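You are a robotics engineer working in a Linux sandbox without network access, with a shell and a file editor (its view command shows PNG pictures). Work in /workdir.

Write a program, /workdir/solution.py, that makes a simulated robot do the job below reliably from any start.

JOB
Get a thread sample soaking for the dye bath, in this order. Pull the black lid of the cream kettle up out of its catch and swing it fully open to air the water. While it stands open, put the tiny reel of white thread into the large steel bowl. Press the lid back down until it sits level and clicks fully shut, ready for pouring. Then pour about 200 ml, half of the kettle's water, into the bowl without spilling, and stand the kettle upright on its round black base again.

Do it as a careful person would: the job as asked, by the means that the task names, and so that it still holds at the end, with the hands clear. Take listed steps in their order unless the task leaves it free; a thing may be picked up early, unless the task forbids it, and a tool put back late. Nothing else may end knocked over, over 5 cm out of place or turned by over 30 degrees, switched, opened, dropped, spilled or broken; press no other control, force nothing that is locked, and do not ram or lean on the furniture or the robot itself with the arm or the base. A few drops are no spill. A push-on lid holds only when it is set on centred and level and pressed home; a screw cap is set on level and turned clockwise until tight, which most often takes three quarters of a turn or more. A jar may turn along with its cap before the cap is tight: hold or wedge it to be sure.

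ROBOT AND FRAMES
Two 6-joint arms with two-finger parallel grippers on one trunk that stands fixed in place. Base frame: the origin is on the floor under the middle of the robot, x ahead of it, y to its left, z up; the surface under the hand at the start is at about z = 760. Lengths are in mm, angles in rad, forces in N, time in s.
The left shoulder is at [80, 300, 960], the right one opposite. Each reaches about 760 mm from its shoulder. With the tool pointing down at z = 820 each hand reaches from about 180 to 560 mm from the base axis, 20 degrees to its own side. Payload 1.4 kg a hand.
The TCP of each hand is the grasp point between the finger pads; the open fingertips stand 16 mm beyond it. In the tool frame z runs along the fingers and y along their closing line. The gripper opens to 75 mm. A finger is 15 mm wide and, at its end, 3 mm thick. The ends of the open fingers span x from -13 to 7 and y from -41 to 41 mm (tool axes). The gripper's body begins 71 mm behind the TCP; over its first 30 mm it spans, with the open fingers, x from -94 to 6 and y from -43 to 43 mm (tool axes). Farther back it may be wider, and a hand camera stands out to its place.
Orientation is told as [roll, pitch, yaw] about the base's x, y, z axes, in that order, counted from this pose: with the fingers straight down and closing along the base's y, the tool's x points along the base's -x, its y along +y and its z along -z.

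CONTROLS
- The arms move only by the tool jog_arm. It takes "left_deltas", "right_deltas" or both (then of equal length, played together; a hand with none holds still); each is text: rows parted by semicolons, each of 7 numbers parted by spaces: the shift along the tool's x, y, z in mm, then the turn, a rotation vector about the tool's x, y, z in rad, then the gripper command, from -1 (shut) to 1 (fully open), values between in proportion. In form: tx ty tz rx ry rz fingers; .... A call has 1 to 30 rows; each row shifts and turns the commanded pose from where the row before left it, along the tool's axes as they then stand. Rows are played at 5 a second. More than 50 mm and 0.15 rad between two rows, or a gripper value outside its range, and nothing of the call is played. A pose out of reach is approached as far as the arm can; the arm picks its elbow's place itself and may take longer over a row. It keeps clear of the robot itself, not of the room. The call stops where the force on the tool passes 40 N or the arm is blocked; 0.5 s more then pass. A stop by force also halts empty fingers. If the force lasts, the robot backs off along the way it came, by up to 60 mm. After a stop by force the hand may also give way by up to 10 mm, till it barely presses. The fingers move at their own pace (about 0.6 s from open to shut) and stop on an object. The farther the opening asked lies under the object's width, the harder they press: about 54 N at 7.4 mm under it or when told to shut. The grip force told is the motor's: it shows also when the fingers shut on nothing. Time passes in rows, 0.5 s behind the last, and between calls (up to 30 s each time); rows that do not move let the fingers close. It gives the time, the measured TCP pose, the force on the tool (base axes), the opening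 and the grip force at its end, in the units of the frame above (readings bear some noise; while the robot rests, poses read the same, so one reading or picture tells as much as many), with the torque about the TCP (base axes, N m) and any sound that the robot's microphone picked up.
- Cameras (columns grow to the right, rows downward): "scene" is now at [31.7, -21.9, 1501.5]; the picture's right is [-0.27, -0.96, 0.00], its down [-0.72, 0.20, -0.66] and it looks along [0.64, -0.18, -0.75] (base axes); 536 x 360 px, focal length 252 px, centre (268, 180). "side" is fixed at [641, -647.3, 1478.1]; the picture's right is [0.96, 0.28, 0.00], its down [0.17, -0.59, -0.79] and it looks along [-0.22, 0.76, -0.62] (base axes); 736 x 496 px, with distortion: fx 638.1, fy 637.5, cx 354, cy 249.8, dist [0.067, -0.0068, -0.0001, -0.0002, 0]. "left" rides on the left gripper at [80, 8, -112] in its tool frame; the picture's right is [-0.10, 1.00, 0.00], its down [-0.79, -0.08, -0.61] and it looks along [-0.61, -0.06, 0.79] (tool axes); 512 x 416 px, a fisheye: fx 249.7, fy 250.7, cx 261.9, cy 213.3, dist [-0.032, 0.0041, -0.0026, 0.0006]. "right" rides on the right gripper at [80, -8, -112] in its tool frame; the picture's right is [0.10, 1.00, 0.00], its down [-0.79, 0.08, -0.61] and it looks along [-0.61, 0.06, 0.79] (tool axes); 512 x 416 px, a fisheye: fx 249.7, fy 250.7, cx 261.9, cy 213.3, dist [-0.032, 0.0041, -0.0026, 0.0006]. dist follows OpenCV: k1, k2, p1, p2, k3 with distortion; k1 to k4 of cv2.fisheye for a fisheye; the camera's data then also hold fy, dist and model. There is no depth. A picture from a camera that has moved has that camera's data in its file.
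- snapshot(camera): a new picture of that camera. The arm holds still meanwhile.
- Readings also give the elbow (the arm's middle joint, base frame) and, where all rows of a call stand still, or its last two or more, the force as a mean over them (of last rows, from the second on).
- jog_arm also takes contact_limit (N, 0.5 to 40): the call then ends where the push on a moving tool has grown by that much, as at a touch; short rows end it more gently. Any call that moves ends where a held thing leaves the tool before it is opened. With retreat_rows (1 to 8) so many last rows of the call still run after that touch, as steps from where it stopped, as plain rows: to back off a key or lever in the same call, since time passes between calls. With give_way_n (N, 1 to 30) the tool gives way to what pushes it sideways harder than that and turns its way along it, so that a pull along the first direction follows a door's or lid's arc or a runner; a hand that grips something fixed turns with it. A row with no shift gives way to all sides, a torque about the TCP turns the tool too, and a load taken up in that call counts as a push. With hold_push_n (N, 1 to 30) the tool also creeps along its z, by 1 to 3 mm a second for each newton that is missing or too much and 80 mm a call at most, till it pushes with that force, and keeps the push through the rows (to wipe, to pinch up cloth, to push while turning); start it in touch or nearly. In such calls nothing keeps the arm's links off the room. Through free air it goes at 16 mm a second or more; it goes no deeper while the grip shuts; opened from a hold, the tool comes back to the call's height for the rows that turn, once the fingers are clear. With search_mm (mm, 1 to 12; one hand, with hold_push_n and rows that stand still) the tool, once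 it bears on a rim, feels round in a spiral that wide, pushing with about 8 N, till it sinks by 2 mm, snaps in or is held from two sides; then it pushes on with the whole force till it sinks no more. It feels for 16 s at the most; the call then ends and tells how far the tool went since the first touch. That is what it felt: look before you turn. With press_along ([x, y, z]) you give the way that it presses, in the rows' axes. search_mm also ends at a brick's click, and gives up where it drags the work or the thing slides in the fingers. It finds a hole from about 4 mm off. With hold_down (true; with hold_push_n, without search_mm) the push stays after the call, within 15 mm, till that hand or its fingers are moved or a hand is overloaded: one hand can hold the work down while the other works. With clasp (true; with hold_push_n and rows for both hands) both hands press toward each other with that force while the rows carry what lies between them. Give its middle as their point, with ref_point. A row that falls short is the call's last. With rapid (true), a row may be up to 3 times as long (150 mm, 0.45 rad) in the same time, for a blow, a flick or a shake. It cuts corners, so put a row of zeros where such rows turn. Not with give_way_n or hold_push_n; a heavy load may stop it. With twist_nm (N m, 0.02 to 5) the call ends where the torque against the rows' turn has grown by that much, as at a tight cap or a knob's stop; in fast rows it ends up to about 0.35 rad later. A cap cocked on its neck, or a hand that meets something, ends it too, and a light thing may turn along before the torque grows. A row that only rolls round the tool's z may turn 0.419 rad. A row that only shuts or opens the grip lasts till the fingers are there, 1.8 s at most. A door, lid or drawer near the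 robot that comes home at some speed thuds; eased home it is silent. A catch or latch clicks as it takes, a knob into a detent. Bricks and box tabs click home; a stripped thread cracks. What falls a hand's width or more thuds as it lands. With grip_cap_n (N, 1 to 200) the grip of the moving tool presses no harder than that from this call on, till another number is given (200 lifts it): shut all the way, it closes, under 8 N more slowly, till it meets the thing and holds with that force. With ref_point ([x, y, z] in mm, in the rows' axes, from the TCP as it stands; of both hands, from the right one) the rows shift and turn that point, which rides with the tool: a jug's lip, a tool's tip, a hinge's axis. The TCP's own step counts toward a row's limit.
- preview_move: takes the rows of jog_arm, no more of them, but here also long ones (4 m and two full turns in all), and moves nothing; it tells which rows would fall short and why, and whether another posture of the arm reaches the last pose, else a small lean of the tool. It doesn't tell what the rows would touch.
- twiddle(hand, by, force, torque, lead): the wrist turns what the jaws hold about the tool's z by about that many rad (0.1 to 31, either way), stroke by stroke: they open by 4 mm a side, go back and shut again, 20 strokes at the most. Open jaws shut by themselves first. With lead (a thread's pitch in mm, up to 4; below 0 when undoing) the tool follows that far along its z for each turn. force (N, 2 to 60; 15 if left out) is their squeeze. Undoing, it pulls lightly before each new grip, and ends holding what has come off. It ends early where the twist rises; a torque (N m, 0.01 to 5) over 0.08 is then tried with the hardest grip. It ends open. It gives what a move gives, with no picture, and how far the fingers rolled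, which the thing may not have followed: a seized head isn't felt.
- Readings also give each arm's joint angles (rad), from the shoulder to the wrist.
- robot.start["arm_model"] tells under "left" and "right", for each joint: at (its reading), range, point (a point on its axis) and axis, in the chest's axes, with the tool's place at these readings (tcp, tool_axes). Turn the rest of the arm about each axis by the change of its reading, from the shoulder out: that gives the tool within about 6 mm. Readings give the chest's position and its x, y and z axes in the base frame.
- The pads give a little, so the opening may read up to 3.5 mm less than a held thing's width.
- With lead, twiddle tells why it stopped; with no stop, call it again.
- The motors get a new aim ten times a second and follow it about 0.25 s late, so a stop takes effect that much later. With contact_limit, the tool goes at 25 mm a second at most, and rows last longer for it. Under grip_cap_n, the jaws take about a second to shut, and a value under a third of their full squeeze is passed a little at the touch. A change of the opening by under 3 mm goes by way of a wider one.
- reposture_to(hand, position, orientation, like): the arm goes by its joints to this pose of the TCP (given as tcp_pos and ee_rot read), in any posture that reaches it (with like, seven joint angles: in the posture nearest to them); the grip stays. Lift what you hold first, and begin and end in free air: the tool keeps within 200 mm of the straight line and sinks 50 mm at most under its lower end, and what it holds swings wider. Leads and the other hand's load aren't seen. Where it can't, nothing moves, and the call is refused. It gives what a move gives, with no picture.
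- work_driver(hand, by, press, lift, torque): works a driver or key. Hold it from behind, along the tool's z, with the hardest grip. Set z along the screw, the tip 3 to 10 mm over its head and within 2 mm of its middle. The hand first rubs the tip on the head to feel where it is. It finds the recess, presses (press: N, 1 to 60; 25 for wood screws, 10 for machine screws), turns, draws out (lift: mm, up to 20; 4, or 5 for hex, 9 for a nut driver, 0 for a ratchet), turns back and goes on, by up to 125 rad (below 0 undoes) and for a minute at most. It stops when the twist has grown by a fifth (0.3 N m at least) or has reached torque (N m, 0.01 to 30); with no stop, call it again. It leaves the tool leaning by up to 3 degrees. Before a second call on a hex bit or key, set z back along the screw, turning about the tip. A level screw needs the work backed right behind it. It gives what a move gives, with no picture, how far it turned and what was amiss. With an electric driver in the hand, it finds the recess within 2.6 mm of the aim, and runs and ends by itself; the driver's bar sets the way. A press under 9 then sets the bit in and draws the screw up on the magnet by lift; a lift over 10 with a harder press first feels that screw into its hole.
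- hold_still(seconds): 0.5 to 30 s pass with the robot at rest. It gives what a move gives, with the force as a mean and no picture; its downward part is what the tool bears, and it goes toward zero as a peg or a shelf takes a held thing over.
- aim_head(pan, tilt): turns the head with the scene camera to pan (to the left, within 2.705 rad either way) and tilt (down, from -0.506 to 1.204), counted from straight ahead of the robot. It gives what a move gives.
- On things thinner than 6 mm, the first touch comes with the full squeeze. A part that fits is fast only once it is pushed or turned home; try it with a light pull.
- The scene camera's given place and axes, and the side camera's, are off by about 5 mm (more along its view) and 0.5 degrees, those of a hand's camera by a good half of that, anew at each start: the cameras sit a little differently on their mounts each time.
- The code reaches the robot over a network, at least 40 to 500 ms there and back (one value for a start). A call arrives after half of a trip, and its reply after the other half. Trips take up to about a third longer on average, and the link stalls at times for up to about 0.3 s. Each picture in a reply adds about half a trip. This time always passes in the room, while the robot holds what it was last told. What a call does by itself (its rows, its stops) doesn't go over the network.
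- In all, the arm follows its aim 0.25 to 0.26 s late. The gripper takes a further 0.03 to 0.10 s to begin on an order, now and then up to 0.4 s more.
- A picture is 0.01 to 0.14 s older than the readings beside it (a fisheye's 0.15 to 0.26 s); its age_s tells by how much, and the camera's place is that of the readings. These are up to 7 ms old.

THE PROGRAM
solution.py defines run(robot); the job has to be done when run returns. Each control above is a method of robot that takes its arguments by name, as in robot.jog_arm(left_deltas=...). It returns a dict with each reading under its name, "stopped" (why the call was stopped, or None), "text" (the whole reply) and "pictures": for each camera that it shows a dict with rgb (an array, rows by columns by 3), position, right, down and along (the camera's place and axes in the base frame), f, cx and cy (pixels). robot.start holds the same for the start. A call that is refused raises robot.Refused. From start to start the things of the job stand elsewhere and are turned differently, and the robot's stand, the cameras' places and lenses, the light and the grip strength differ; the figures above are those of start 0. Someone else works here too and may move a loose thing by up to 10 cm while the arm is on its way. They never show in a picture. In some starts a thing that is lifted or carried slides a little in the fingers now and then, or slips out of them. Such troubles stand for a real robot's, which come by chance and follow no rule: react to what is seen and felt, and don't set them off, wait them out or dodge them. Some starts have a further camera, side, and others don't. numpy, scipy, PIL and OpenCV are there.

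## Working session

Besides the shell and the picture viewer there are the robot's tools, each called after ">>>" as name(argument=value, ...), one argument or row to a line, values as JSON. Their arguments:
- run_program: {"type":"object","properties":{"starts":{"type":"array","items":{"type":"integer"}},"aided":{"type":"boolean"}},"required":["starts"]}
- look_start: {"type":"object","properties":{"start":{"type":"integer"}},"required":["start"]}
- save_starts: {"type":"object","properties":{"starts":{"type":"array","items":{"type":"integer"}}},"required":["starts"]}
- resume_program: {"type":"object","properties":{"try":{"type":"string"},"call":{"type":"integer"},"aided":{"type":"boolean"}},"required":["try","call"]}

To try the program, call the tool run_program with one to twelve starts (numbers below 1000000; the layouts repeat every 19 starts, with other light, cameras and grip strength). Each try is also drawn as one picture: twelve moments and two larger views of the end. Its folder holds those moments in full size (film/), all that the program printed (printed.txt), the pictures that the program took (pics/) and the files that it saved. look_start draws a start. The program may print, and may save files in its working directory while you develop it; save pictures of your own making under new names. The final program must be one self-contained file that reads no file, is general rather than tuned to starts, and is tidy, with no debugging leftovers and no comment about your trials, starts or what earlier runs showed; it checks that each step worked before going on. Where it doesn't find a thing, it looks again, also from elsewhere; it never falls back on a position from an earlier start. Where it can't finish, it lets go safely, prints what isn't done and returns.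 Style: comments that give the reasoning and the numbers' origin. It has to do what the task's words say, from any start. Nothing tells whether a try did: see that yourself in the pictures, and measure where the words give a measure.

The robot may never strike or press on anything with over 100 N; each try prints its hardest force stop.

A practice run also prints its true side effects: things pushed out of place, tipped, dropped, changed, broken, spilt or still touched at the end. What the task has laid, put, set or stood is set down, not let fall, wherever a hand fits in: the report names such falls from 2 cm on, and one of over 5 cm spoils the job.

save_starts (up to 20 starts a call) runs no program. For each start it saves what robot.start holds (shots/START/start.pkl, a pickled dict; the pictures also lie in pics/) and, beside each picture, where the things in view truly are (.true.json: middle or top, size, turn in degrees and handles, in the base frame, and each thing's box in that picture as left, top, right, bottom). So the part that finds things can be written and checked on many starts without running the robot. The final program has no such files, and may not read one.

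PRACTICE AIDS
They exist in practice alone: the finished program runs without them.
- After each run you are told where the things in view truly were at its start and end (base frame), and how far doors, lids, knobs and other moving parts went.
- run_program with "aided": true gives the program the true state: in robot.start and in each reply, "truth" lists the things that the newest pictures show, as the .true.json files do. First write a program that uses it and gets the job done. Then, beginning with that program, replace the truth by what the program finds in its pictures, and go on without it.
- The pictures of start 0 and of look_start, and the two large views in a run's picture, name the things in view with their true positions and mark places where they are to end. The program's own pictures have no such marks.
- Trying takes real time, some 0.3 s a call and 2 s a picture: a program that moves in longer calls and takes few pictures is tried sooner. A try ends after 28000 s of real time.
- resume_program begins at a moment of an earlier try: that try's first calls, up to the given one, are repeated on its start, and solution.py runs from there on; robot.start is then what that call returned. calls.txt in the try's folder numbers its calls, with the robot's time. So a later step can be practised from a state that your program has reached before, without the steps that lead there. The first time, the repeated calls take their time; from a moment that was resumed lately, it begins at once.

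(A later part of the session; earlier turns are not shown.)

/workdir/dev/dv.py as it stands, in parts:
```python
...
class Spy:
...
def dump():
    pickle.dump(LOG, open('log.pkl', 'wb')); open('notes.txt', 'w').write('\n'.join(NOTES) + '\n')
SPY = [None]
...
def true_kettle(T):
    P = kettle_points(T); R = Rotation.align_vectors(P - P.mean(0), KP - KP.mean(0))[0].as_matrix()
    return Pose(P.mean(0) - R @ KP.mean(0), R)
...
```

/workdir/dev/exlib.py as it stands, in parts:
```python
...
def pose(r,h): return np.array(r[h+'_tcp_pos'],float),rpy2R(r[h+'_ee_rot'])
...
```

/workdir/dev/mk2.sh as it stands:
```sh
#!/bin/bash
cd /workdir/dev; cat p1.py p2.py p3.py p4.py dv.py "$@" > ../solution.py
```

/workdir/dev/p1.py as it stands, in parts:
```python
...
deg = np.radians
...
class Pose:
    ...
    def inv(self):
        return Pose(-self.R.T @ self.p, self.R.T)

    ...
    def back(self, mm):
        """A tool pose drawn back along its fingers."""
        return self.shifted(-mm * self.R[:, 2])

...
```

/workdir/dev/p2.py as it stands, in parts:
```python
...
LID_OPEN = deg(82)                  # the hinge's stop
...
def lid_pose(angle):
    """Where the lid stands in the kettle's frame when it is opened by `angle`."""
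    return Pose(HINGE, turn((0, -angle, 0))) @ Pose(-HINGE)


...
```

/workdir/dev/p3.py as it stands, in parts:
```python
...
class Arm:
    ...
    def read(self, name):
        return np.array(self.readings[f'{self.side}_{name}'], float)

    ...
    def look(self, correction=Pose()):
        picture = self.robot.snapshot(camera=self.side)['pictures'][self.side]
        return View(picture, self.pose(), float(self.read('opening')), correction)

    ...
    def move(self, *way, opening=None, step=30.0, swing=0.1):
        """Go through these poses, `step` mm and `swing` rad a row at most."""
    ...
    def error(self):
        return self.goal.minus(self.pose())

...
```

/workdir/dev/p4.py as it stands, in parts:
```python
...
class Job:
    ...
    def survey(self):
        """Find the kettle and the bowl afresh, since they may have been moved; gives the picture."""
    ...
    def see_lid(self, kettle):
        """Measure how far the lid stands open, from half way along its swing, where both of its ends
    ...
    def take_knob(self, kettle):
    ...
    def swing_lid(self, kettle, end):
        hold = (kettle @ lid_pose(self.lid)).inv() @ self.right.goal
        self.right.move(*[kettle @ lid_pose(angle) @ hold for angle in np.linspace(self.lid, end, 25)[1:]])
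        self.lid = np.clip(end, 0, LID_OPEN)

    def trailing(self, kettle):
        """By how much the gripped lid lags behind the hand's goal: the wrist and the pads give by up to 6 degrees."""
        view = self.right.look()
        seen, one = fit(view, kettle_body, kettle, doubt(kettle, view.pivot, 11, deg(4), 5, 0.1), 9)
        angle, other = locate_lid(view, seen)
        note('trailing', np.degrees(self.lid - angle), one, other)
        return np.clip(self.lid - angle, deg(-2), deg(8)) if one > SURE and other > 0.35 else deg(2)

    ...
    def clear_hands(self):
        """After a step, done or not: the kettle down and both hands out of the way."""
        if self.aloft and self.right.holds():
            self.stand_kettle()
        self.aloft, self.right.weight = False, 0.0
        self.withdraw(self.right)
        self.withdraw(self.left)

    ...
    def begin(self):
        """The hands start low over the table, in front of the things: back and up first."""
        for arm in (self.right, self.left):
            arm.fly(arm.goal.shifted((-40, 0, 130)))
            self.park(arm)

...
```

>>> run_program(
  starts=[617890,298914,195441,642638,325440,600608,259486,774134,502906,200184,960721,734971],
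)

```text
start 617890: the program ran to its end; ended at 266 s after 206 calls; force stops 0; side effects: none; picture: runs/078_start617890/film.png
truly, at the start (base frame, mm): kettle lid middle [561.0, -143.0, 975.0], turned to -0.0 degrees (shut 0.0, open 82.0); thread spool middle [387.0, 154.0, 781.0], turned -9.0 degrees; dye bowl middle [571.0, 110.0, 822.0], turned -96.0 degrees; kettle middle [560.0, -171.0, 874.0], turned -90.0 degrees; kettle switch middle [463.0, -195.0, 798.0], turned to 0.0 degrees (shut 0.0, open 14.0); kettle plug middle [540.0, -380.0, 781.0], turned -90.0 degrees; kettle base cord middle [569.0, -268.0, 769.0]; kettle base middle [560.0, -140.0, 771.0], turned -90.0 degrees; ball winder core middle [740.0, -180.0, 807.0], turned -90.0 degrees; ball winder core middle [800.0, -260.0, 807.0], turned -90.0 degrees; ball winder crank middle [660.0, -620.0, 823.0], turned to 0.0 degrees (shut 0.0, open 360.0); taut yarn hank middle [676.0, 600.0, 813.0], turned -90.0 degrees
truly, at the end (base frame, mm): kettle lid middle [565.0, -143.0, 975.0], turned to -0.0 degrees (shut 0.0, open 82.0); thread spool middle [597.0, 108.0, 778.0], turned 115.0 degrees; dye bowl middle [571.0, 110.0, 822.0], turned -96.0 degrees; kettle middle [567.0, -171.0, 874.0], turned -84.0 degrees; kettle plug middle [540.0, -380.0, 781.0], turned -90.0 degrees; kettle switch middle [473.0, -205.0, 798.0], turned to 0.0 degrees (shut 0.0, open 14.0); kettle base cord middle [569.0, -268.0, 769.0]; ball winder crank middle [660.0, -620.0, 823.0], turned to 0.0 degrees (shut 0.0, open 360.0); taut yarn hank middle [676.0, 600.0, 813.0], turned -90.0 degrees
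truly, parts that move: kettle lid turns from 0 (shut) to 82 (open) degrees: -0 at the start, -0 to 82 on the way, -0 at the end; kettle switch turns from 0 (shut) to 14 (open) degrees: 0 at the start, 0 to 0 on the way, 0 at the end; ball winder crank turns from 0 (shut) to 360 (open) degrees: 0 at the start, 0 to 0 on the way, 0 at the end; ball winder chuck turns from 0 (shut) to 360 (open) degrees: 0 at the start, 0 to 0 on the way, 0 at the end
put the reel into the bowl: the thing is not where it was
done

start 298914: the program ran to its end; ended at 225 s after 174 calls; force stops 0; side effects: none; picture: runs/078_start298914/film.png
truly, at the start (base frame, mm): kettle lid middle [561.0, -193.0, 975.0], turned to -0.0 degrees (shut 0.0, open 82.0); thread spool middle [413.0, 156.0, 781.0], turned 133.0 degrees; dye bowl middle [603.0, 82.0, 822.0], turned 83.0 degrees; kettle middle [560.0, -221.0, 874.0], turned -90.0 degrees; kettle switch middle [463.0, -245.0, 798.0], turned to 0.0 degrees (shut 0.0, open 14.0); kettle base cord middle [569.0, -318.0, 769.0]; kettle plug middle [540.0, -430.0, 781.0], turned -90.0 degrees; kettle base middle [560.0, -190.0, 771.0], turned -90.0 degrees; ball winder core middle [740.0, -230.0, 807.0], turned -90.0 degrees; taut yarn hank middle [676.0, 550.0, 813.0], turned -90.0 degrees; ball winder core middle [800.0, -310.0, 807.0], turned -90.0 degrees
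truly, at the end (base frame, mm): kettle lid middle [560.0, -192.0, 975.0], turned to -0.0 degrees (shut 0.0, open 82.0); thread spool middle [639.0, 84.0, 778.0], turned -58.0 degrees; dye bowl middle [603.0, 82.0, 822.0], turned 83.0 degrees; kettle middle [563.0, -220.0, 874.0], turned -84.0 degrees; kettle plug middle [540.0, -430.0, 781.0], turned -90.0 degrees; kettle switch middle [469.0, -254.0, 798.0], turned to 0.0 degrees (shut 0.0, open 14.0); kettle base cord middle [569.0, -318.0, 769.0]; taut yarn hank middle [676.0, 550.0, 813.0], turned -90.0 degrees; kettle base middle [560.0, -190.0, 771.0], turned -90.0 degrees; ball winder crank middle [660.0, -670.0, 823.0], turned to 0.0 degrees (shut 0.0, open 360.0)
truly, parts that move: kettle lid turns from 0 (shut) to 82 (open) degrees: -0 at the start, -0 to 82 on the way, -0 at the end; kettle switch turns from 0 (shut) to 14 (open) degrees: 0 at the start, 0 to 0 on the way, 0 at the end; ball winder crank turns from 0 (shut) to 360 (open) degrees: 0 at the start, 0 to 0 on the way, 0 at the end; ball winder chuck turns from 0 (shut) to 360 (open) degrees: 0 at the start, 0 to 0 on the way, 0 at the end
done

start 195441: the program ran to its end; ended at 284 s after 239 calls; force stops 0; side effects: none; picture: runs/078_start195441/film.png
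truly, at the start (base frame, mm): kettle lid middle [611.0, -143.0, 975.0], turned to -0.0 degrees (shut 0.0, open 82.0); thread spool middle [454.0, 37.0, 781.0], turned -80.0 degrees; dye bowl middle [637.0, 129.0, 822.0], turned 172.0 degrees; kettle middle [610.0, -171.0, 874.0], turned -90.0 degrees; kettle switch middle [513.0, -195.0, 798.0], turned to 0.0 degrees (shut 0.0, open 14.0); kettle plug middle [590.0, -380.0, 781.0], turned -90.0 degrees; kettle base cord middle [619.0, -268.0, 769.0]; kettle base middle [610.0, -140.0, 771.0], turned -90.0 degrees; ball winder core middle [790.0, -180.0, 807.0], turned -90.0 degrees
truly, at the end (base frame, mm): kettle lid middle [613.0, -142.0, 975.0], turned to -0.0 degrees (shut 0.0, open 82.0); thread spool middle [674.0, 132.0, 778.0], turned 139.0 degrees; dye bowl middle [637.0, 129.0, 822.0], turned 172.0 degrees; kettle middle [612.0, -170.0, 874.0], turned -90.0 degrees; kettle plug middle [590.0, -380.0, 781.0], turned -90.0 degrees; kettle switch middle [516.0, -194.0, 798.0], turned to 0.0 degrees (shut 0.0, open 14.0); kettle base cord middle [619.0, -268.0, 769.0]
truly, parts that move: kettle lid turns from 0 (shut) to 82 (open) degrees: -0 at the start, -0 to 82 on the way, -0 at the end; kettle switch turns from 0 (shut) to 14 (open) degrees: 0 at the start, 0 to 0 on the way, 0 at the end; ball winder crank turns from 0 (shut) to 360 (open) degrees: 0 at the start, 0 to 0 on the way, 0 at the end; ball winder chuck turns from 0 (shut) to 360 (open) degrees: 0 at the start, 0 to 0 on the way, 0 at the end; spool winder run key slides from 0 (shut) to 2 (open) mm: -0 at the start, -0 to -0 on the way, -0 at the end
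pour and stand the kettle back: the kettle has slid in the fingers
done

start 642638: the program ran to its end; ended at 248 s after 173 calls; force stops 0; side effects: none; picture: runs/078_start642638/film.png
truly, at the start (base frame, mm): kettle lid middle [611.0, -93.0, 975.0], turned to -0.0 degrees (shut 0.0, open 82.0); thread spool middle [449.0, 92.0, 781.0], turned 157.0 degrees; dye bowl middle [667.0, 194.0, 822.0], turned 6.0 degrees; kettle middle [610.0, -121.0, 874.0], turned -90.0 degrees; kettle switch middle [513.0, -145.0, 798.0], turned to 0.0 degrees (shut 0.0, open 14.0); kettle plug middle [590.0, -330.0, 781.0], turned -90.0 degrees; kettle base cord middle [619.0, -218.0, 769.0]; kettle base middle [610.0, -90.0, 771.0], turned -90.0 degrees; ball winder crank middle [710.0, -570.0, 823.0], turned to 0.0 degrees (shut 0.0, open 360.0); ball winder core middle [790.0, -130.0, 807.0], turned -90.0 degrees
truly, at the end (base frame, mm): kettle lid middle [614.0, -97.0, 975.0], turned to -0.0 degrees (shut 0.0, open 82.0); thread spool middle [701.0, 179.0, 778.0], turned -60.0 degrees; dye bowl middle [667.0, 194.0, 822.0], turned 6.0 degrees; kettle middle [612.0, -124.0, 874.0], turned -93.0 degrees; kettle plug middle [590.0, -330.0, 781.0], turned -90.0 degrees; kettle switch middle [514.0, -144.0, 798.0], turned to 0.0 degrees (shut 0.0, open 14.0); ball winder crank middle [710.0, -570.0, 823.0], turned to 0.0 degrees (shut 0.0, open 360.0); kettle base cord middle [619.0, -218.0, 769.0]
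truly, parts that move: kettle lid turns from 0 (shut) to 82 (open) degrees: -0 at the start, -0 to 81.8 on the way, -0 at the end; kettle switch turns from 0 (shut) to 14 (open) degrees: 0 at the start, 0 to 0 on the way, 0 at the end; ball winder crank turns from 0 (shut) to 360 (open) degrees: 0 at the start, 0 to 0 on the way, 0 at the end; ball winder chuck turns from 0 (shut) to 360 (open) degrees: 0 at the start, 0 to 0 on the way, 0 at the end; spool winder run key slides from 0 (shut) to 2 (open) mm: -0 at the start, -0 to -0 on the way, -0 at the end
done

start 325440: the program ran to its end; ended at 211 s after 177 calls; force stops 0; side effects: none; picture: runs/078_start325440/film.png
truly, at the start (base frame, mm): kettle lid middle [611.0, -143.0, 975.0], turned to -0.0 degrees (shut 0.0, open 82.0); thread spool middle [418.0, 323.0, 781.0], turned -120.0 degrees; dye bowl middle [630.0, 120.0, 822.0], turned -90.0 degrees; kettle middle [610.0, -171.0, 874.0], turned -90.0 degrees; kettle switch middle [513.0, -195.0, 798.0], turned to 0.0 degrees (shut 0.0, open 14.0); kettle plug middle [590.0, -380.0, 781.0], turned -90.0 degrees; kettle base cord middle [619.0, -268.0, 769.0]; kettle base middle [610.0, -140.0, 771.0], turned -90.0 degrees; ball winder core middle [790.0, -180.0, 807.0], turned -90.0 degrees; taut yarn hank middle [726.0, 600.0, 813.0], turned -90.0 degrees; ball winder crank middle [710.0, -620.0, 823.0], turned to 0.0 degrees (shut 0.0, open 360.0)
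truly, at the end (base frame, mm): kettle lid middle [612.0, -145.0, 975.0], turned to -0.0 degrees (shut 0.0, open 82.0); thread spool middle [669.0, 117.0, 778.0], turned 148.0 degrees; dye bowl middle [630.0, 120.0, 822.0], turned -90.0 degrees; kettle middle [609.0, -173.0, 874.0], turned -94.0 degrees; kettle plug middle [590.0, -380.0, 781.0], turned -90.0 degrees; kettle switch middle [511.0, -189.0, 798.0], turned to 0.0 degrees (shut 0.0, open 14.0); kettle base cord middle [619.0, -268.0, 769.0]
truly, parts that move: kettle lid turns from 0 (shut) to 82 (open) degrees: -0 at the start, -0 to 81.8 on the way, -0 at the end; kettle switch turns from 0 (shut) to 14 (open) degrees: 0 at the start, 0 to 0 on the way, 0 at the end; ball winder crank turns from 0 (shut) to 360 (open) degrees: 0 at the start, 0 to 0 on the way, 0 at the end; ball winder chuck turns from 0 (shut) to 360 (open) degrees: 0 at the start, 0 to 0 on the way, 0 at the end
done

start 600608: the program ran to its end; ended at 254 s after 187 calls; force stops 0; side effects: none; picture: runs/078_start600608/film.png
truly, at the start (base frame, mm): kettle lid middle [611.0, -143.0, 975.0], turned to -0.0 degrees (shut 0.0, open 82.0); thread spool middle [412.0, 168.0, 781.0], turned -135.0 degrees; dye bowl middle [638.0, 132.0, 822.0], turned -10.0 degrees; kettle middle [610.0, -171.0, 874.0], turned -90.0 degrees; kettle switch middle [513.0, -195.0, 798.0], turned to 0.0 degrees (shut 0.0, open 14.0); kettle plug middle [590.0, -380.0, 781.0], turned -90.0 degrees; kettle base cord middle [619.0, -268.0, 769.0]; kettle base middle [610.0, -140.0, 771.0], turned -90.0 degrees; ball winder core middle [790.0, -180.0, 807.0], turned -90.0 degrees
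truly, at the end (base frame, mm): kettle lid middle [610.0, -144.0, 975.0], turned to -0.0 degrees (shut 0.0, open 82.0); thread spool middle [674.0, 136.0, 778.0], turned 133.0 degrees; dye bowl middle [638.0, 132.0, 822.0], turned -10.0 degrees; kettle middle [611.0, -172.0, 874.0], turned -87.0 degrees; kettle plug middle [590.0, -380.0, 781.0], turned -90.0 degrees; kettle switch middle [516.0, -201.0, 798.0], turned to 0.0 degrees (shut 0.0, open 14.0); kettle base cord middle [619.0, -267.0, 769.0]
truly, parts that move: kettle lid turns from 0 (shut) to 82 (open) degrees: -0 at the start, -0 to 82 on the way, -0 at the end; kettle switch turns from 0 (shut) to 14 (open) degrees: 0 at the start, 0 to 0 on the way, 0 at the end; ball winder crank turns from 0 (shut) to 360 (open) degrees: 0 at the start, 0 to 0 on the way, 0 at the end; ball winder chuck turns from 0 (shut) to 360 (open) degrees: 0 at the start, 0 to 0 on the way, 0 at the end
done

start 259486: the program ran to its end; ended at 373 s after 249 calls; force stops 0; side effects: none; picture: runs/078_start259486/film.png
truly, at the start (base frame, mm): kettle lid middle [611.0, -143.0, 975.0], turned to -0.0 degrees (shut 0.0, open 82.0); thread spool middle [394.0, 193.0, 781.0], turned 99.0 degrees; dye bowl middle [654.0, 111.0, 822.0], turned -171.0 degrees; kettle middle [610.0, -171.0, 874.0], turned -90.0 degrees; kettle switch middle [513.0, -195.0, 798.0], turned to 0.0 degrees (shut 0.0, open 14.0); kettle plug middle [590.0, -380.0, 781.0], turned -90.0 degrees; kettle base cord middle [619.0, -268.0, 769.0]; kettle base middle [610.0, -140.0, 771.0], turned -90.0 degrees; ball winder core middle [790.0, -180.0, 807.0], turned -90.0 degrees
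truly, at the end (base frame, mm): kettle lid middle [610.0, -142.0, 975.0], turned to -0.0 degrees (shut 0.0, open 82.0); thread spool middle [689.0, 101.0, 778.0], turned -64.0 degrees; dye bowl middle [654.0, 111.0, 822.0], turned -171.0 degrees; kettle middle [613.0, -170.0, 874.0], turned -84.0 degrees; kettle plug middle [590.0, -380.0, 781.0], turned -90.0 degrees; kettle switch middle [519.0, -205.0, 798.0], turned to 0.0 degrees (shut 0.0, open 14.0); kettle base cord middle [619.0, -267.0, 769.0]
truly, parts that move: kettle lid turns from 0 (shut) to 82 (open) degrees: -0 at the start, -0 to 82 on the way, -0 at the end; kettle switch turns from 0 (shut) to 14 (open) degrees: 0 at the start, 0 to 0 on the way, 0 at the end; ball winder crank turns from 0 (shut) to 360 (open) degrees: 0 at the start, 0 to 0 on the way, 0 at the end; ball winder chuck turns from 0 (shut) to 360 (open) degrees: 0 at the start, 0 to 0 on the way, 0 at the end
open the lid: the lid is not fully open
open the lid: the lid is not fully open
done

start 774134: the program ran to its end; ended at 235 s after 176 calls; force stops 0; side effects: none; picture: runs/078_start774134/film.png
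truly, at the start (base frame, mm): kettle lid middle [511.0, -143.0, 975.0], turned to -0.0 degrees (shut 0.0, open 82.0); thread spool middle [352.0, 285.0, 781.0], turned -145.0 degrees; dye bowl middle [520.0, 107.0, 822.0], turned -84.0 degrees; kettle middle [510.0, -171.0, 874.0], turned -90.0 degrees; kettle switch middle [413.0, -195.0, 798.0], turned to 0.0 degrees (shut 0.0, open 14.0); kettle plug middle [490.0, -380.0, 781.0], turned -90.0 degrees; kettle base cord middle [519.0, -268.0, 769.0]; kettle base middle [510.0, -140.0, 771.0], turned -90.0 degrees; ball winder core middle [690.0, -180.0, 807.0], turned -90.0 degrees; ball winder core middle [750.0, -260.0, 807.0], turned -90.0 degrees; taut yarn hank middle [626.0, 600.0, 813.0], turned -90.0 degrees; ball winder crank middle [610.0, -620.0, 823.0], turned to 0.0 degrees (shut 0.0, open 360.0); empty spool middle [750.0, -40.0, 811.0], turned -90.0 degrees; ball winder chuck middle [760.0, -548.0, 811.0], turned to 0.0 degrees (shut 0.0, open 360.0)
truly, at the end (base frame, mm): kettle lid middle [508.0, -141.0, 975.0], turned to -0.0 degrees (shut 0.0, open 82.0); thread spool middle [555.0, 90.0, 778.0], turned -52.0 degrees; dye bowl middle [520.0, 107.0, 822.0], turned -84.0 degrees; kettle middle [508.0, -169.0, 874.0], turned -89.0 degrees; kettle plug middle [490.0, -380.0, 781.0], turned -90.0 degrees; kettle switch middle [412.0, -195.0, 798.0], turned to 0.0 degrees (shut 0.0, open 14.0); kettle base cord middle [519.0, -268.0, 769.0]; ball winder crank middle [610.0, -620.0, 823.0], turned to 0.0 degrees (shut 0.0, open 360.0); taut yarn hank middle [626.0, 600.0, 813.0], turned -90.0 degrees; kettle base middle [510.0, -140.0, 771.0], turned -90.0 degrees
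truly, parts that move: kettle lid turns from 0 (shut) to 82 (open) degrees: -0 at the start, -0 to 82 on the way, -0 at the end; kettle switch turns from 0 (shut) to 14 (open) degrees: 0 at the start, 0 to 0 on the way, 0 at the end; ball winder crank turns from 0 (shut) to 360 (open) degrees: 0 at the start, 0 to 0 on the way, 0 at the end; ball winder chuck turns from 0 (shut) to 360 (open) degrees: 0 at the start, 0 to 0 on the way, 0 at the end
done

start 502906: the program ran to its end; ended at 274 s after 180 calls; force stops 0; side effects: none; picture: runs/078_start502906/film.png
truly, at the start (base frame, mm): kettle lid middle [611.0, -93.0, 975.0], turned to -0.0 degrees (shut 0.0, open 82.0); thread spool middle [439.0, 192.0, 781.0], turned 16.0 degrees; dye bowl middle [630.0, 170.0, 822.0], turned -90.0 degrees; kettle middle [610.0, -121.0, 874.0], turned -90.0 degrees; kettle switch middle [513.0, -145.0, 798.0], turned to 0.0 degrees (shut 0.0, open 14.0); kettle plug middle [590.0, -330.0, 781.0], turned -90.0 degrees; kettle base cord middle [619.0, -218.0, 769.0]; kettle base middle [610.0, -90.0, 771.0], turned -90.0 degrees; ball winder crank middle [710.0, -570.0, 823.0], turned to 0.0 degrees (shut 0.0, open 360.0); ball winder core middle [790.0, -130.0, 807.0], turned -90.0 degrees
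truly, at the end (base frame, mm): kettle lid middle [615.0, -94.0, 975.0], turned to -0.0 degrees (shut 0.0, open 82.0); thread spool middle [636.0, 185.0, 778.0], turned -29.0 degrees; dye bowl middle [630.0, 170.0, 822.0], turned -90.0 degrees; kettle middle [615.0, -122.0, 874.0], turned -89.0 degrees; kettle plug middle [590.0, -330.0, 781.0], turned -90.0 degrees; kettle switch middle [519.0, -148.0, 798.0], turned to 0.0 degrees (shut 0.0, open 14.0); ball winder crank middle [710.0, -570.0, 823.0], turned to 0.0 degrees (shut 0.0, open 360.0); kettle base cord middle [619.0, -218.0, 769.0]
truly, parts that move: kettle lid turns from 0 (shut) to 82 (open) degrees: -0 at the start, -0 to 82 on the way, -0 at the end; kettle switch turns from 0 (shut) to 14 (open) degrees: 0 at the start, 0 to 0 on the way, 0 at the end; ball winder crank turns from 0 (shut) to 360 (open) degrees: 0 at the start, 0 to 0 on the way, 0 at the end; ball winder chuck turns from 0 (shut) to 360 (open) degrees: 0 at the start, 0 to 0 on the way, 0 at the end; spool winder run key slides from 0 (shut) to 2 (open) mm: -0 at the start, -0 to -0 on the way, -0 at the end
done

start 200184: the program ran to its end; ended at 254 s after 191 calls; force stops 0; side effects: none; picture: runs/078_start200184/film.png
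truly, at the start (base frame, mm): kettle lid middle [561.0, -143.0, 975.0], turned to -0.0 degrees (shut 0.0, open 82.0); thread spool middle [393.0, 220.0, 781.0], turned -48.0 degrees; dye bowl middle [580.0, 120.0, 822.0], turned -90.0 degrees; kettle middle [560.0, -171.0, 874.0], turned -90.0 degrees; kettle switch middle [463.0, -195.0, 798.0], turned to 0.0 degrees (shut 0.0, open 14.0); kettle plug middle [540.0, -380.0, 781.0], turned -90.0 degrees; kettle base cord middle [569.0, -268.0, 769.0]; kettle base middle [560.0, -140.0, 771.0], turned -90.0 degrees; ball winder core middle [740.0, -180.0, 807.0], turned -90.0 degrees; ball winder core middle [800.0, -260.0, 807.0], turned -90.0 degrees; ball winder crank middle [660.0, -620.0, 823.0], turned to 0.0 degrees (shut 0.0, open 360.0); taut yarn hank middle [676.0, 600.0, 813.0], turned -90.0 degrees
truly, at the end (base frame, mm): kettle lid middle [563.0, -139.0, 975.0], turned to -0.0 degrees (shut 0.0, open 82.0); thread spool middle [619.0, 119.0, 778.0], turned 145.0 degrees; dye bowl middle [580.0, 120.0, 822.0], turned -90.0 degrees; kettle middle [564.0, -167.0, 874.0], turned -87.0 degrees; kettle plug middle [540.0, -380.0, 781.0], turned -90.0 degrees; kettle switch middle [469.0, -196.0, 798.0], turned to 0.0 degrees (shut 0.0, open 14.0); kettle base cord middle [569.0, -268.0, 769.0]; ball winder crank middle [660.0, -620.0, 823.0], turned to 0.0 degrees (shut 0.0, open 360.0); taut yarn hank middle [676.0, 600.0, 813.0], turned -90.0 degrees
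truly, parts that move: kettle lid turns from 0 (shut) to 82 (open) degrees: -0 at the start, -0 to 81.8 on the way, -0 at the end; kettle switch turns from 0 (shut) to 14 (open) degrees: 0 at the start, 0 to 0 on the way, 0 at the end; ball winder crank turns from 0 (shut) to 360 (open) degrees: 0 at the start, 0 to 0 on the way, 0 at the end; ball winder chuck turns from 0 (shut) to 360 (open) degrees: 0 at the start, 0 to 0 on the way, 0 at the end
put the reel into the bowl: the thing is not where it was
done

start 960721: the program ran to its end; ended at 221 s after 175 calls; force stops 0; side effects: none; picture: runs/078_start960721/film.png
truly, at the start (base frame, mm): kettle lid middle [511.0, -93.0, 975.0], turned to -0.0 degrees (shut 0.0, open 82.0); thread spool middle [373.0, 356.0, 781.0], turned 101.0 degrees; dye bowl middle [514.0, 181.0, 822.0], turned 178.0 degrees; kettle middle [510.0, -121.0, 874.0], turned -90.0 degrees; kettle plug middle [490.0, -330.0, 781.0], turned -90.0 degrees; kettle switch middle [413.0, -145.0, 798.0], turned to 0.0 degrees (shut 0.0, open 14.0); kettle base cord middle [519.0, -218.0, 769.0]; kettle base middle [510.0, -90.0, 771.0], turned -90.0 degrees; ball winder crank middle [610.0, -570.0, 823.0], turned to 0.0 degrees (shut 0.0, open 360.0); ball winder core middle [690.0, -130.0, 807.0], turned -90.0 degrees; ball winder core middle [750.0, -210.0, 807.0], turned -90.0 degrees; ball winder chuck middle [760.0, -498.0, 811.0], turned to 0.0 degrees (shut 0.0, open 360.0)
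truly, at the end (base frame, mm): kettle lid middle [512.0, -94.0, 975.0], turned to -0.0 degrees (shut 0.0, open 82.0); thread spool middle [538.0, 171.0, 778.0], turned -41.0 degrees; dye bowl middle [514.0, 181.0, 822.0], turned 178.0 degrees; kettle middle [513.0, -122.0, 874.0], turned -88.0 degrees; kettle plug middle [490.0, -330.0, 781.0], turned -90.0 degrees; ball winder crank middle [610.0, -570.0, 823.0], turned to 0.0 degrees (shut 0.0, open 360.0); kettle switch middle [417.0, -148.0, 798.0], turned to 0.0 degrees (shut 0.0, open 14.0); kettle base cord middle [519.0, -218.0, 769.0]; taut yarn hank middle [626.0, 650.0, 813.0], turned -90.0 degrees
truly, parts that move: kettle lid turns from 0 (shut) to 82 (open) degrees: -0 at the start, -0 to 82 on the way, -0 at the end; kettle switch turns from 0 (shut) to 14 (open) degrees: 0 at the start, 0 to 0 on the way, 0 at the end; ball winder crank turns from 0 (shut) to 360 (open) degrees: 0 at the start, 0 to 0 on the way, 0 at the end; ball winder chuck turns from 0 (shut) to 360 (open) degrees: 0 at the start, 0 to 0 on the way, 0 at the end; spool winder run key slides from 0 (shut) to 2 (open) mm: -0 at the start, -0 to -0 on the way, -0 at the end
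done

start 734971: the program ran to its end; ended at 280 s after 250 calls; force stops 0; side effects: none; picture: runs/078_start734971/film.png
truly, at the start (base frame, mm): kettle lid middle [561.0, -143.0, 975.0], turned to -0.0 degrees (shut 0.0, open 82.0); thread spool middle [390.0, 99.0, 781.0], turned 139.0 degrees; dye bowl middle [571.0, 143.0, 822.0], turned 178.0 degrees; kettle middle [560.0, -171.0, 874.0], turned -90.0 degrees; kettle switch middle [463.0, -195.0, 798.0], turned to 0.0 degrees (shut 0.0, open 14.0); kettle plug middle [540.0, -380.0, 781.0], turned -90.0 degrees; kettle base cord middle [569.0, -268.0, 769.0]; kettle base middle [560.0, -140.0, 771.0], turned -90.0 degrees; ball winder core middle [740.0, -180.0, 807.0], turned -90.0 degrees; ball winder core middle [800.0, -260.0, 807.0], turned -90.0 degrees; taut yarn hank middle [676.0, 600.0, 813.0], turned -90.0 degrees; ball winder crank middle [660.0, -620.0, 823.0], turned to 0.0 degrees (shut 0.0, open 360.0)
truly, at the end (base frame, mm): kettle lid middle [561.0, -144.0, 975.0], turned to -0.0 degrees (shut 0.0, open 82.0); thread spool middle [605.0, 138.0, 778.0], turned -55.0 degrees; dye bowl middle [571.0, 143.0, 822.0], turned 178.0 degrees; kettle middle [561.0, -172.0, 874.0], turned -89.0 degrees; kettle plug middle [540.0, -380.0, 781.0], turned -90.0 degrees; kettle switch middle [465.0, -197.0, 798.0], turned to 0.0 degrees (shut 0.0, open 14.0); kettle base cord middle [569.0, -268.0, 769.0]; ball winder crank middle [660.0, -620.0, 823.0], turned to 0.0 degrees (shut 0.0, open 360.0); taut yarn hank middle [676.0, 600.0, 813.0], turned -90.0 degrees
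truly, parts that move: kettle lid turns from 0 (shut) to 82 (open) degrees: -0 at the start, -0 to 82 on the way, -0 at the end; kettle switch turns from 0 (shut) to 14 (open) degrees: 0 at the start, 0 to 0 on the way, 0 at the end; ball winder crank turns from 0 (shut) to 360 (open) degrees: 0 at the start, 0 to 0 on the way, 0 at the end; ball winder chuck turns from 0 (shut) to 360 (open) degrees: 0 at the start, 0 to 0 on the way, 0 at the end
put the reel into the bowl: the thing is not where it was
pour and stand the kettle back: the kettle has slid in the fingers
done
```

```bash
cd /workdir; sed -n 1,110p runs/078_start259486/calls.txt | paste - - - - | cut -c1-200; ls runs/078_start259486/pics | grep png | head -30 | tr '\n' ' '; cat dev/t51.py
```

```text
1 1.5 s jog_arm	2 3.7 s jog_arm	3 5.3 s jog_arm	4 7.5 s jog_arm
5 8.9 s aim_head	6 9.2 s snapshot	7 14.6 s jog_arm	8 14.9 s snapshot
9 17.5 s jog_arm	10 17.8 s snapshot	11 19.6 s jog_arm	12 20.6 s jog_arm
13 21.6 s jog_arm	14 21.9 s snapshot	15 23.6 s jog_arm	16 24.6 s jog_arm
17 24.9 s snapshot	18 26.6 s jog_arm	19 27.6 s jog_arm	20 28.7 s jog_arm
21 29.7 s jog_arm	22 30.7 s jog_arm	23 32.1 s jog_arm	24 37.8 s jog_arm
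25 38.1 s snapshot	26 44.4 s jog_arm	27 45.6 s jog_arm	28 47.8 s jog_arm
29 50.2 s jog_arm	30 51.2 s jog_arm	31 52.2 s jog_arm	32 52.5 s snapshot
33 55.4 s jog_arm	34 58.7 s jog_arm	35 60.0 s aim_head	36 60.3 s snapshot
37 65.6 s jog_arm	38 66.8 s jog_arm	39 67.0 s snapshot	40 69.7 s jog_arm
41 70.7 s jog_arm	42 71.0 s snapshot	43 72.9 s jog_arm	44 74.0 s jog_arm
45 74.2 s snapshot	46 76.0 s jog_arm	47 77.0 s jog_arm	48 77.3 s snapshot
49 79.2 s jog_arm	50 80.3 s jog_arm	51 81.3 s jog_arm	52 82.3 s jog_arm
53 83.3 s jog_arm	54 85.0 s jog_arm	55 90.6 s jog_arm	56 90.9 s snapshot
57 97.1 s jog_arm	58 98.3 s jog_arm	59 100.5 s jog_arm	60 103.0 s jog_arm
61 104.0 s jog_arm	62 105.0 s jog_arm	63 105.3 s snapshot	64 108.3 s jog_arm
65 111.5 s jog_arm	66 112.8 s aim_head	67 113.1 s snapshot	68 118.7 s jog_arm
69 119.7 s jog_arm	70 120.0 s snapshot	71 122.7 s jog_arm	72 123.7 s jog_arm
73 124.0 s snapshot	74 125.9 s jog_arm	75 126.9 s jog_arm	76 127.2 s snapshot
77 129.1 s jog_arm	78 129.4 s snapshot	79 131.2 s jog_arm	80 132.2 s jog_arm
81 133.2 s jog_arm	82 134.2 s jog_arm	83 135.3 s jog_arm	84 137.0 s jog_arm
85 142.6 s jog_arm	86 142.9 s snapshot	87 149.1 s jog_arm	88 150.3 s jog_arm
89 152.5 s jog_arm	90 154.6 s jog_arm	91 155.7 s jog_arm	92 156.8 s jog_arm
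93 157.1 s snapshot	94 160.1 s jog_arm	95 163.1 s jog_arm	96 164.4 s aim_head
97 164.7 s snapshot	98 168.6 s aim_head	99 168.9 s snapshot	100 172.0 s jog_arm
101 172.3 s snapshot	102 174.2 s preview_move	103 176.2 s jog_arm	104 177.2 s jog_arm
105 178.2 s jog_arm	106 178.5 s snapshot	107 180.2 s jog_arm	108 180.5 s snapshot
109 182.6 s jog_arm	110 183.6 s jog_arm		
000_left.png 000_right.png 000_scene.png 000_side.png 007_scene.png 010_right.png 012_right.png 017_right.png 020_right.png 031_right.png 040_right.png 045_scene.png 049_right.png 053_right.png 056_right.png 060_right.png 070_right.png 079_right.png 084_scene.png 088_right.png 091_right.png 095_right.png 097_right.png 107_right.png 115_right.png 120_scene.png 122_scene.png 124_left.png 130_left.png 132_left.png import glob,sys,cv2,numpy as np
from PIL import Image
run=sys.argv[1]; lo,hi=int(sys.argv[2]),int(sys.argv[3]); g=float(sys.argv[4]) if len(sys.argv)>4 else .8
fs=[f for f in sorted(glob.glob(f'/workdir/runs/{run}/pics/*.png')) if lo<=int(f.split('/')[-1][:3])<=hi]
ims=[]
for f in fs:
    im=np.array(Image.open(f).convert('RGB'))
    im=cv2.resize(im[60:300,110:398],(300,250)) if 'scene' in f else cv2.resize(np.ascontiguousarray(im[::-1,::-1][100:416,60:440]),(300,250))
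    im=(255*(im/255.)**g).astype(np.uint8); cv2.putText(im,f.split('/')[-1][:3],(4,16),0,.55,(255,255,0),2); ims.append(im)
while len(ims)%6: ims.append(0*ims[0])
Image.fromarray(np.vstack([np.hstack(ims[i:i+6]) for i in range(0,len(ims),6)])).save('/tmp/a.png')
```

```bash
cd /workdir/dev; python3 t51.py 078_start259486 7 115 0.75
```

```text
(no output)
```

View /tmp/a.png

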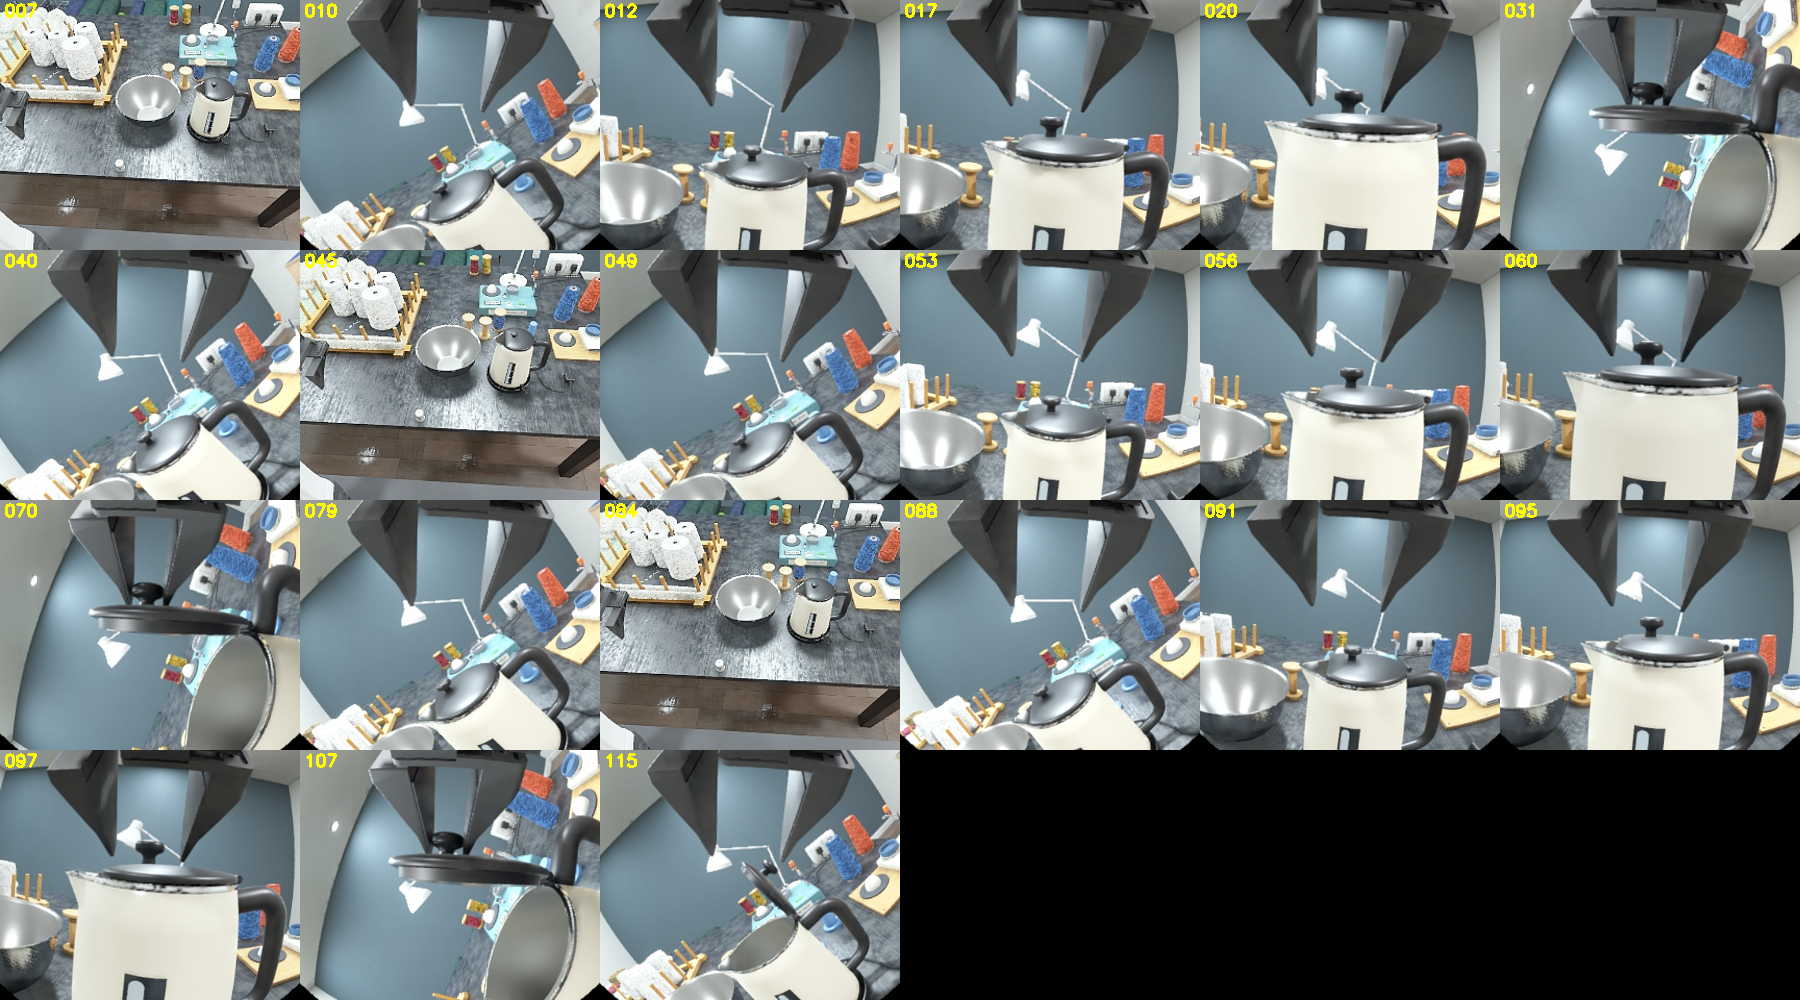

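```bash
cd /workdir/dev; cat > go_lid4.py <<'EOF'

def state(job, tag):
    arm = job.right; arm.look(); T = SPY[0].truth; k = T['kettle']; l = T['kettle lid']
    K = true_kettle(T); rel = (job.K @ lid_pose(LID_OPEN)).inv() @ arm.pose()
    print(f"{tag:9s} lid {l.get('now')} kettle {k['centre']} tilt {k['tilt']} pivot {l['pivot']} tcp-in-lid {rel.p} err {arm.error()[:3]} {np.degrees(arm.error()[3:])} F {arm.read('wrist_force')} op {arm.read('opening')}")


def run(robot):
    SPY[0] = robot = Spy(robot)
    try:
        job = Job(robot); job.begin(); arm = job.right
        for i in range(3):
            job.survey()
            job.K = kettle = job.take_knob(job.see_lid(job.kettle))
            job.swing_lid(kettle, LID_OPEN - deg(8)); state(job, 'at 74')
            t = job.trailing(kettle); print('trailing', np.degrees(t))
            job.swing_lid(kettle, LID_OPEN + t); state(job, 'at 82')
            arm.move(opening=50); state(job, 'let go')
            arm.move(arm.goal.back(100), step=15); state(job, 'away')
            job.see_lid(kettle); job.clear_hands()
            if job.lid > 1: break
    finally:
        dump()
EOF
./mk2.sh go_lid4.py
```

```text
(no output)
```

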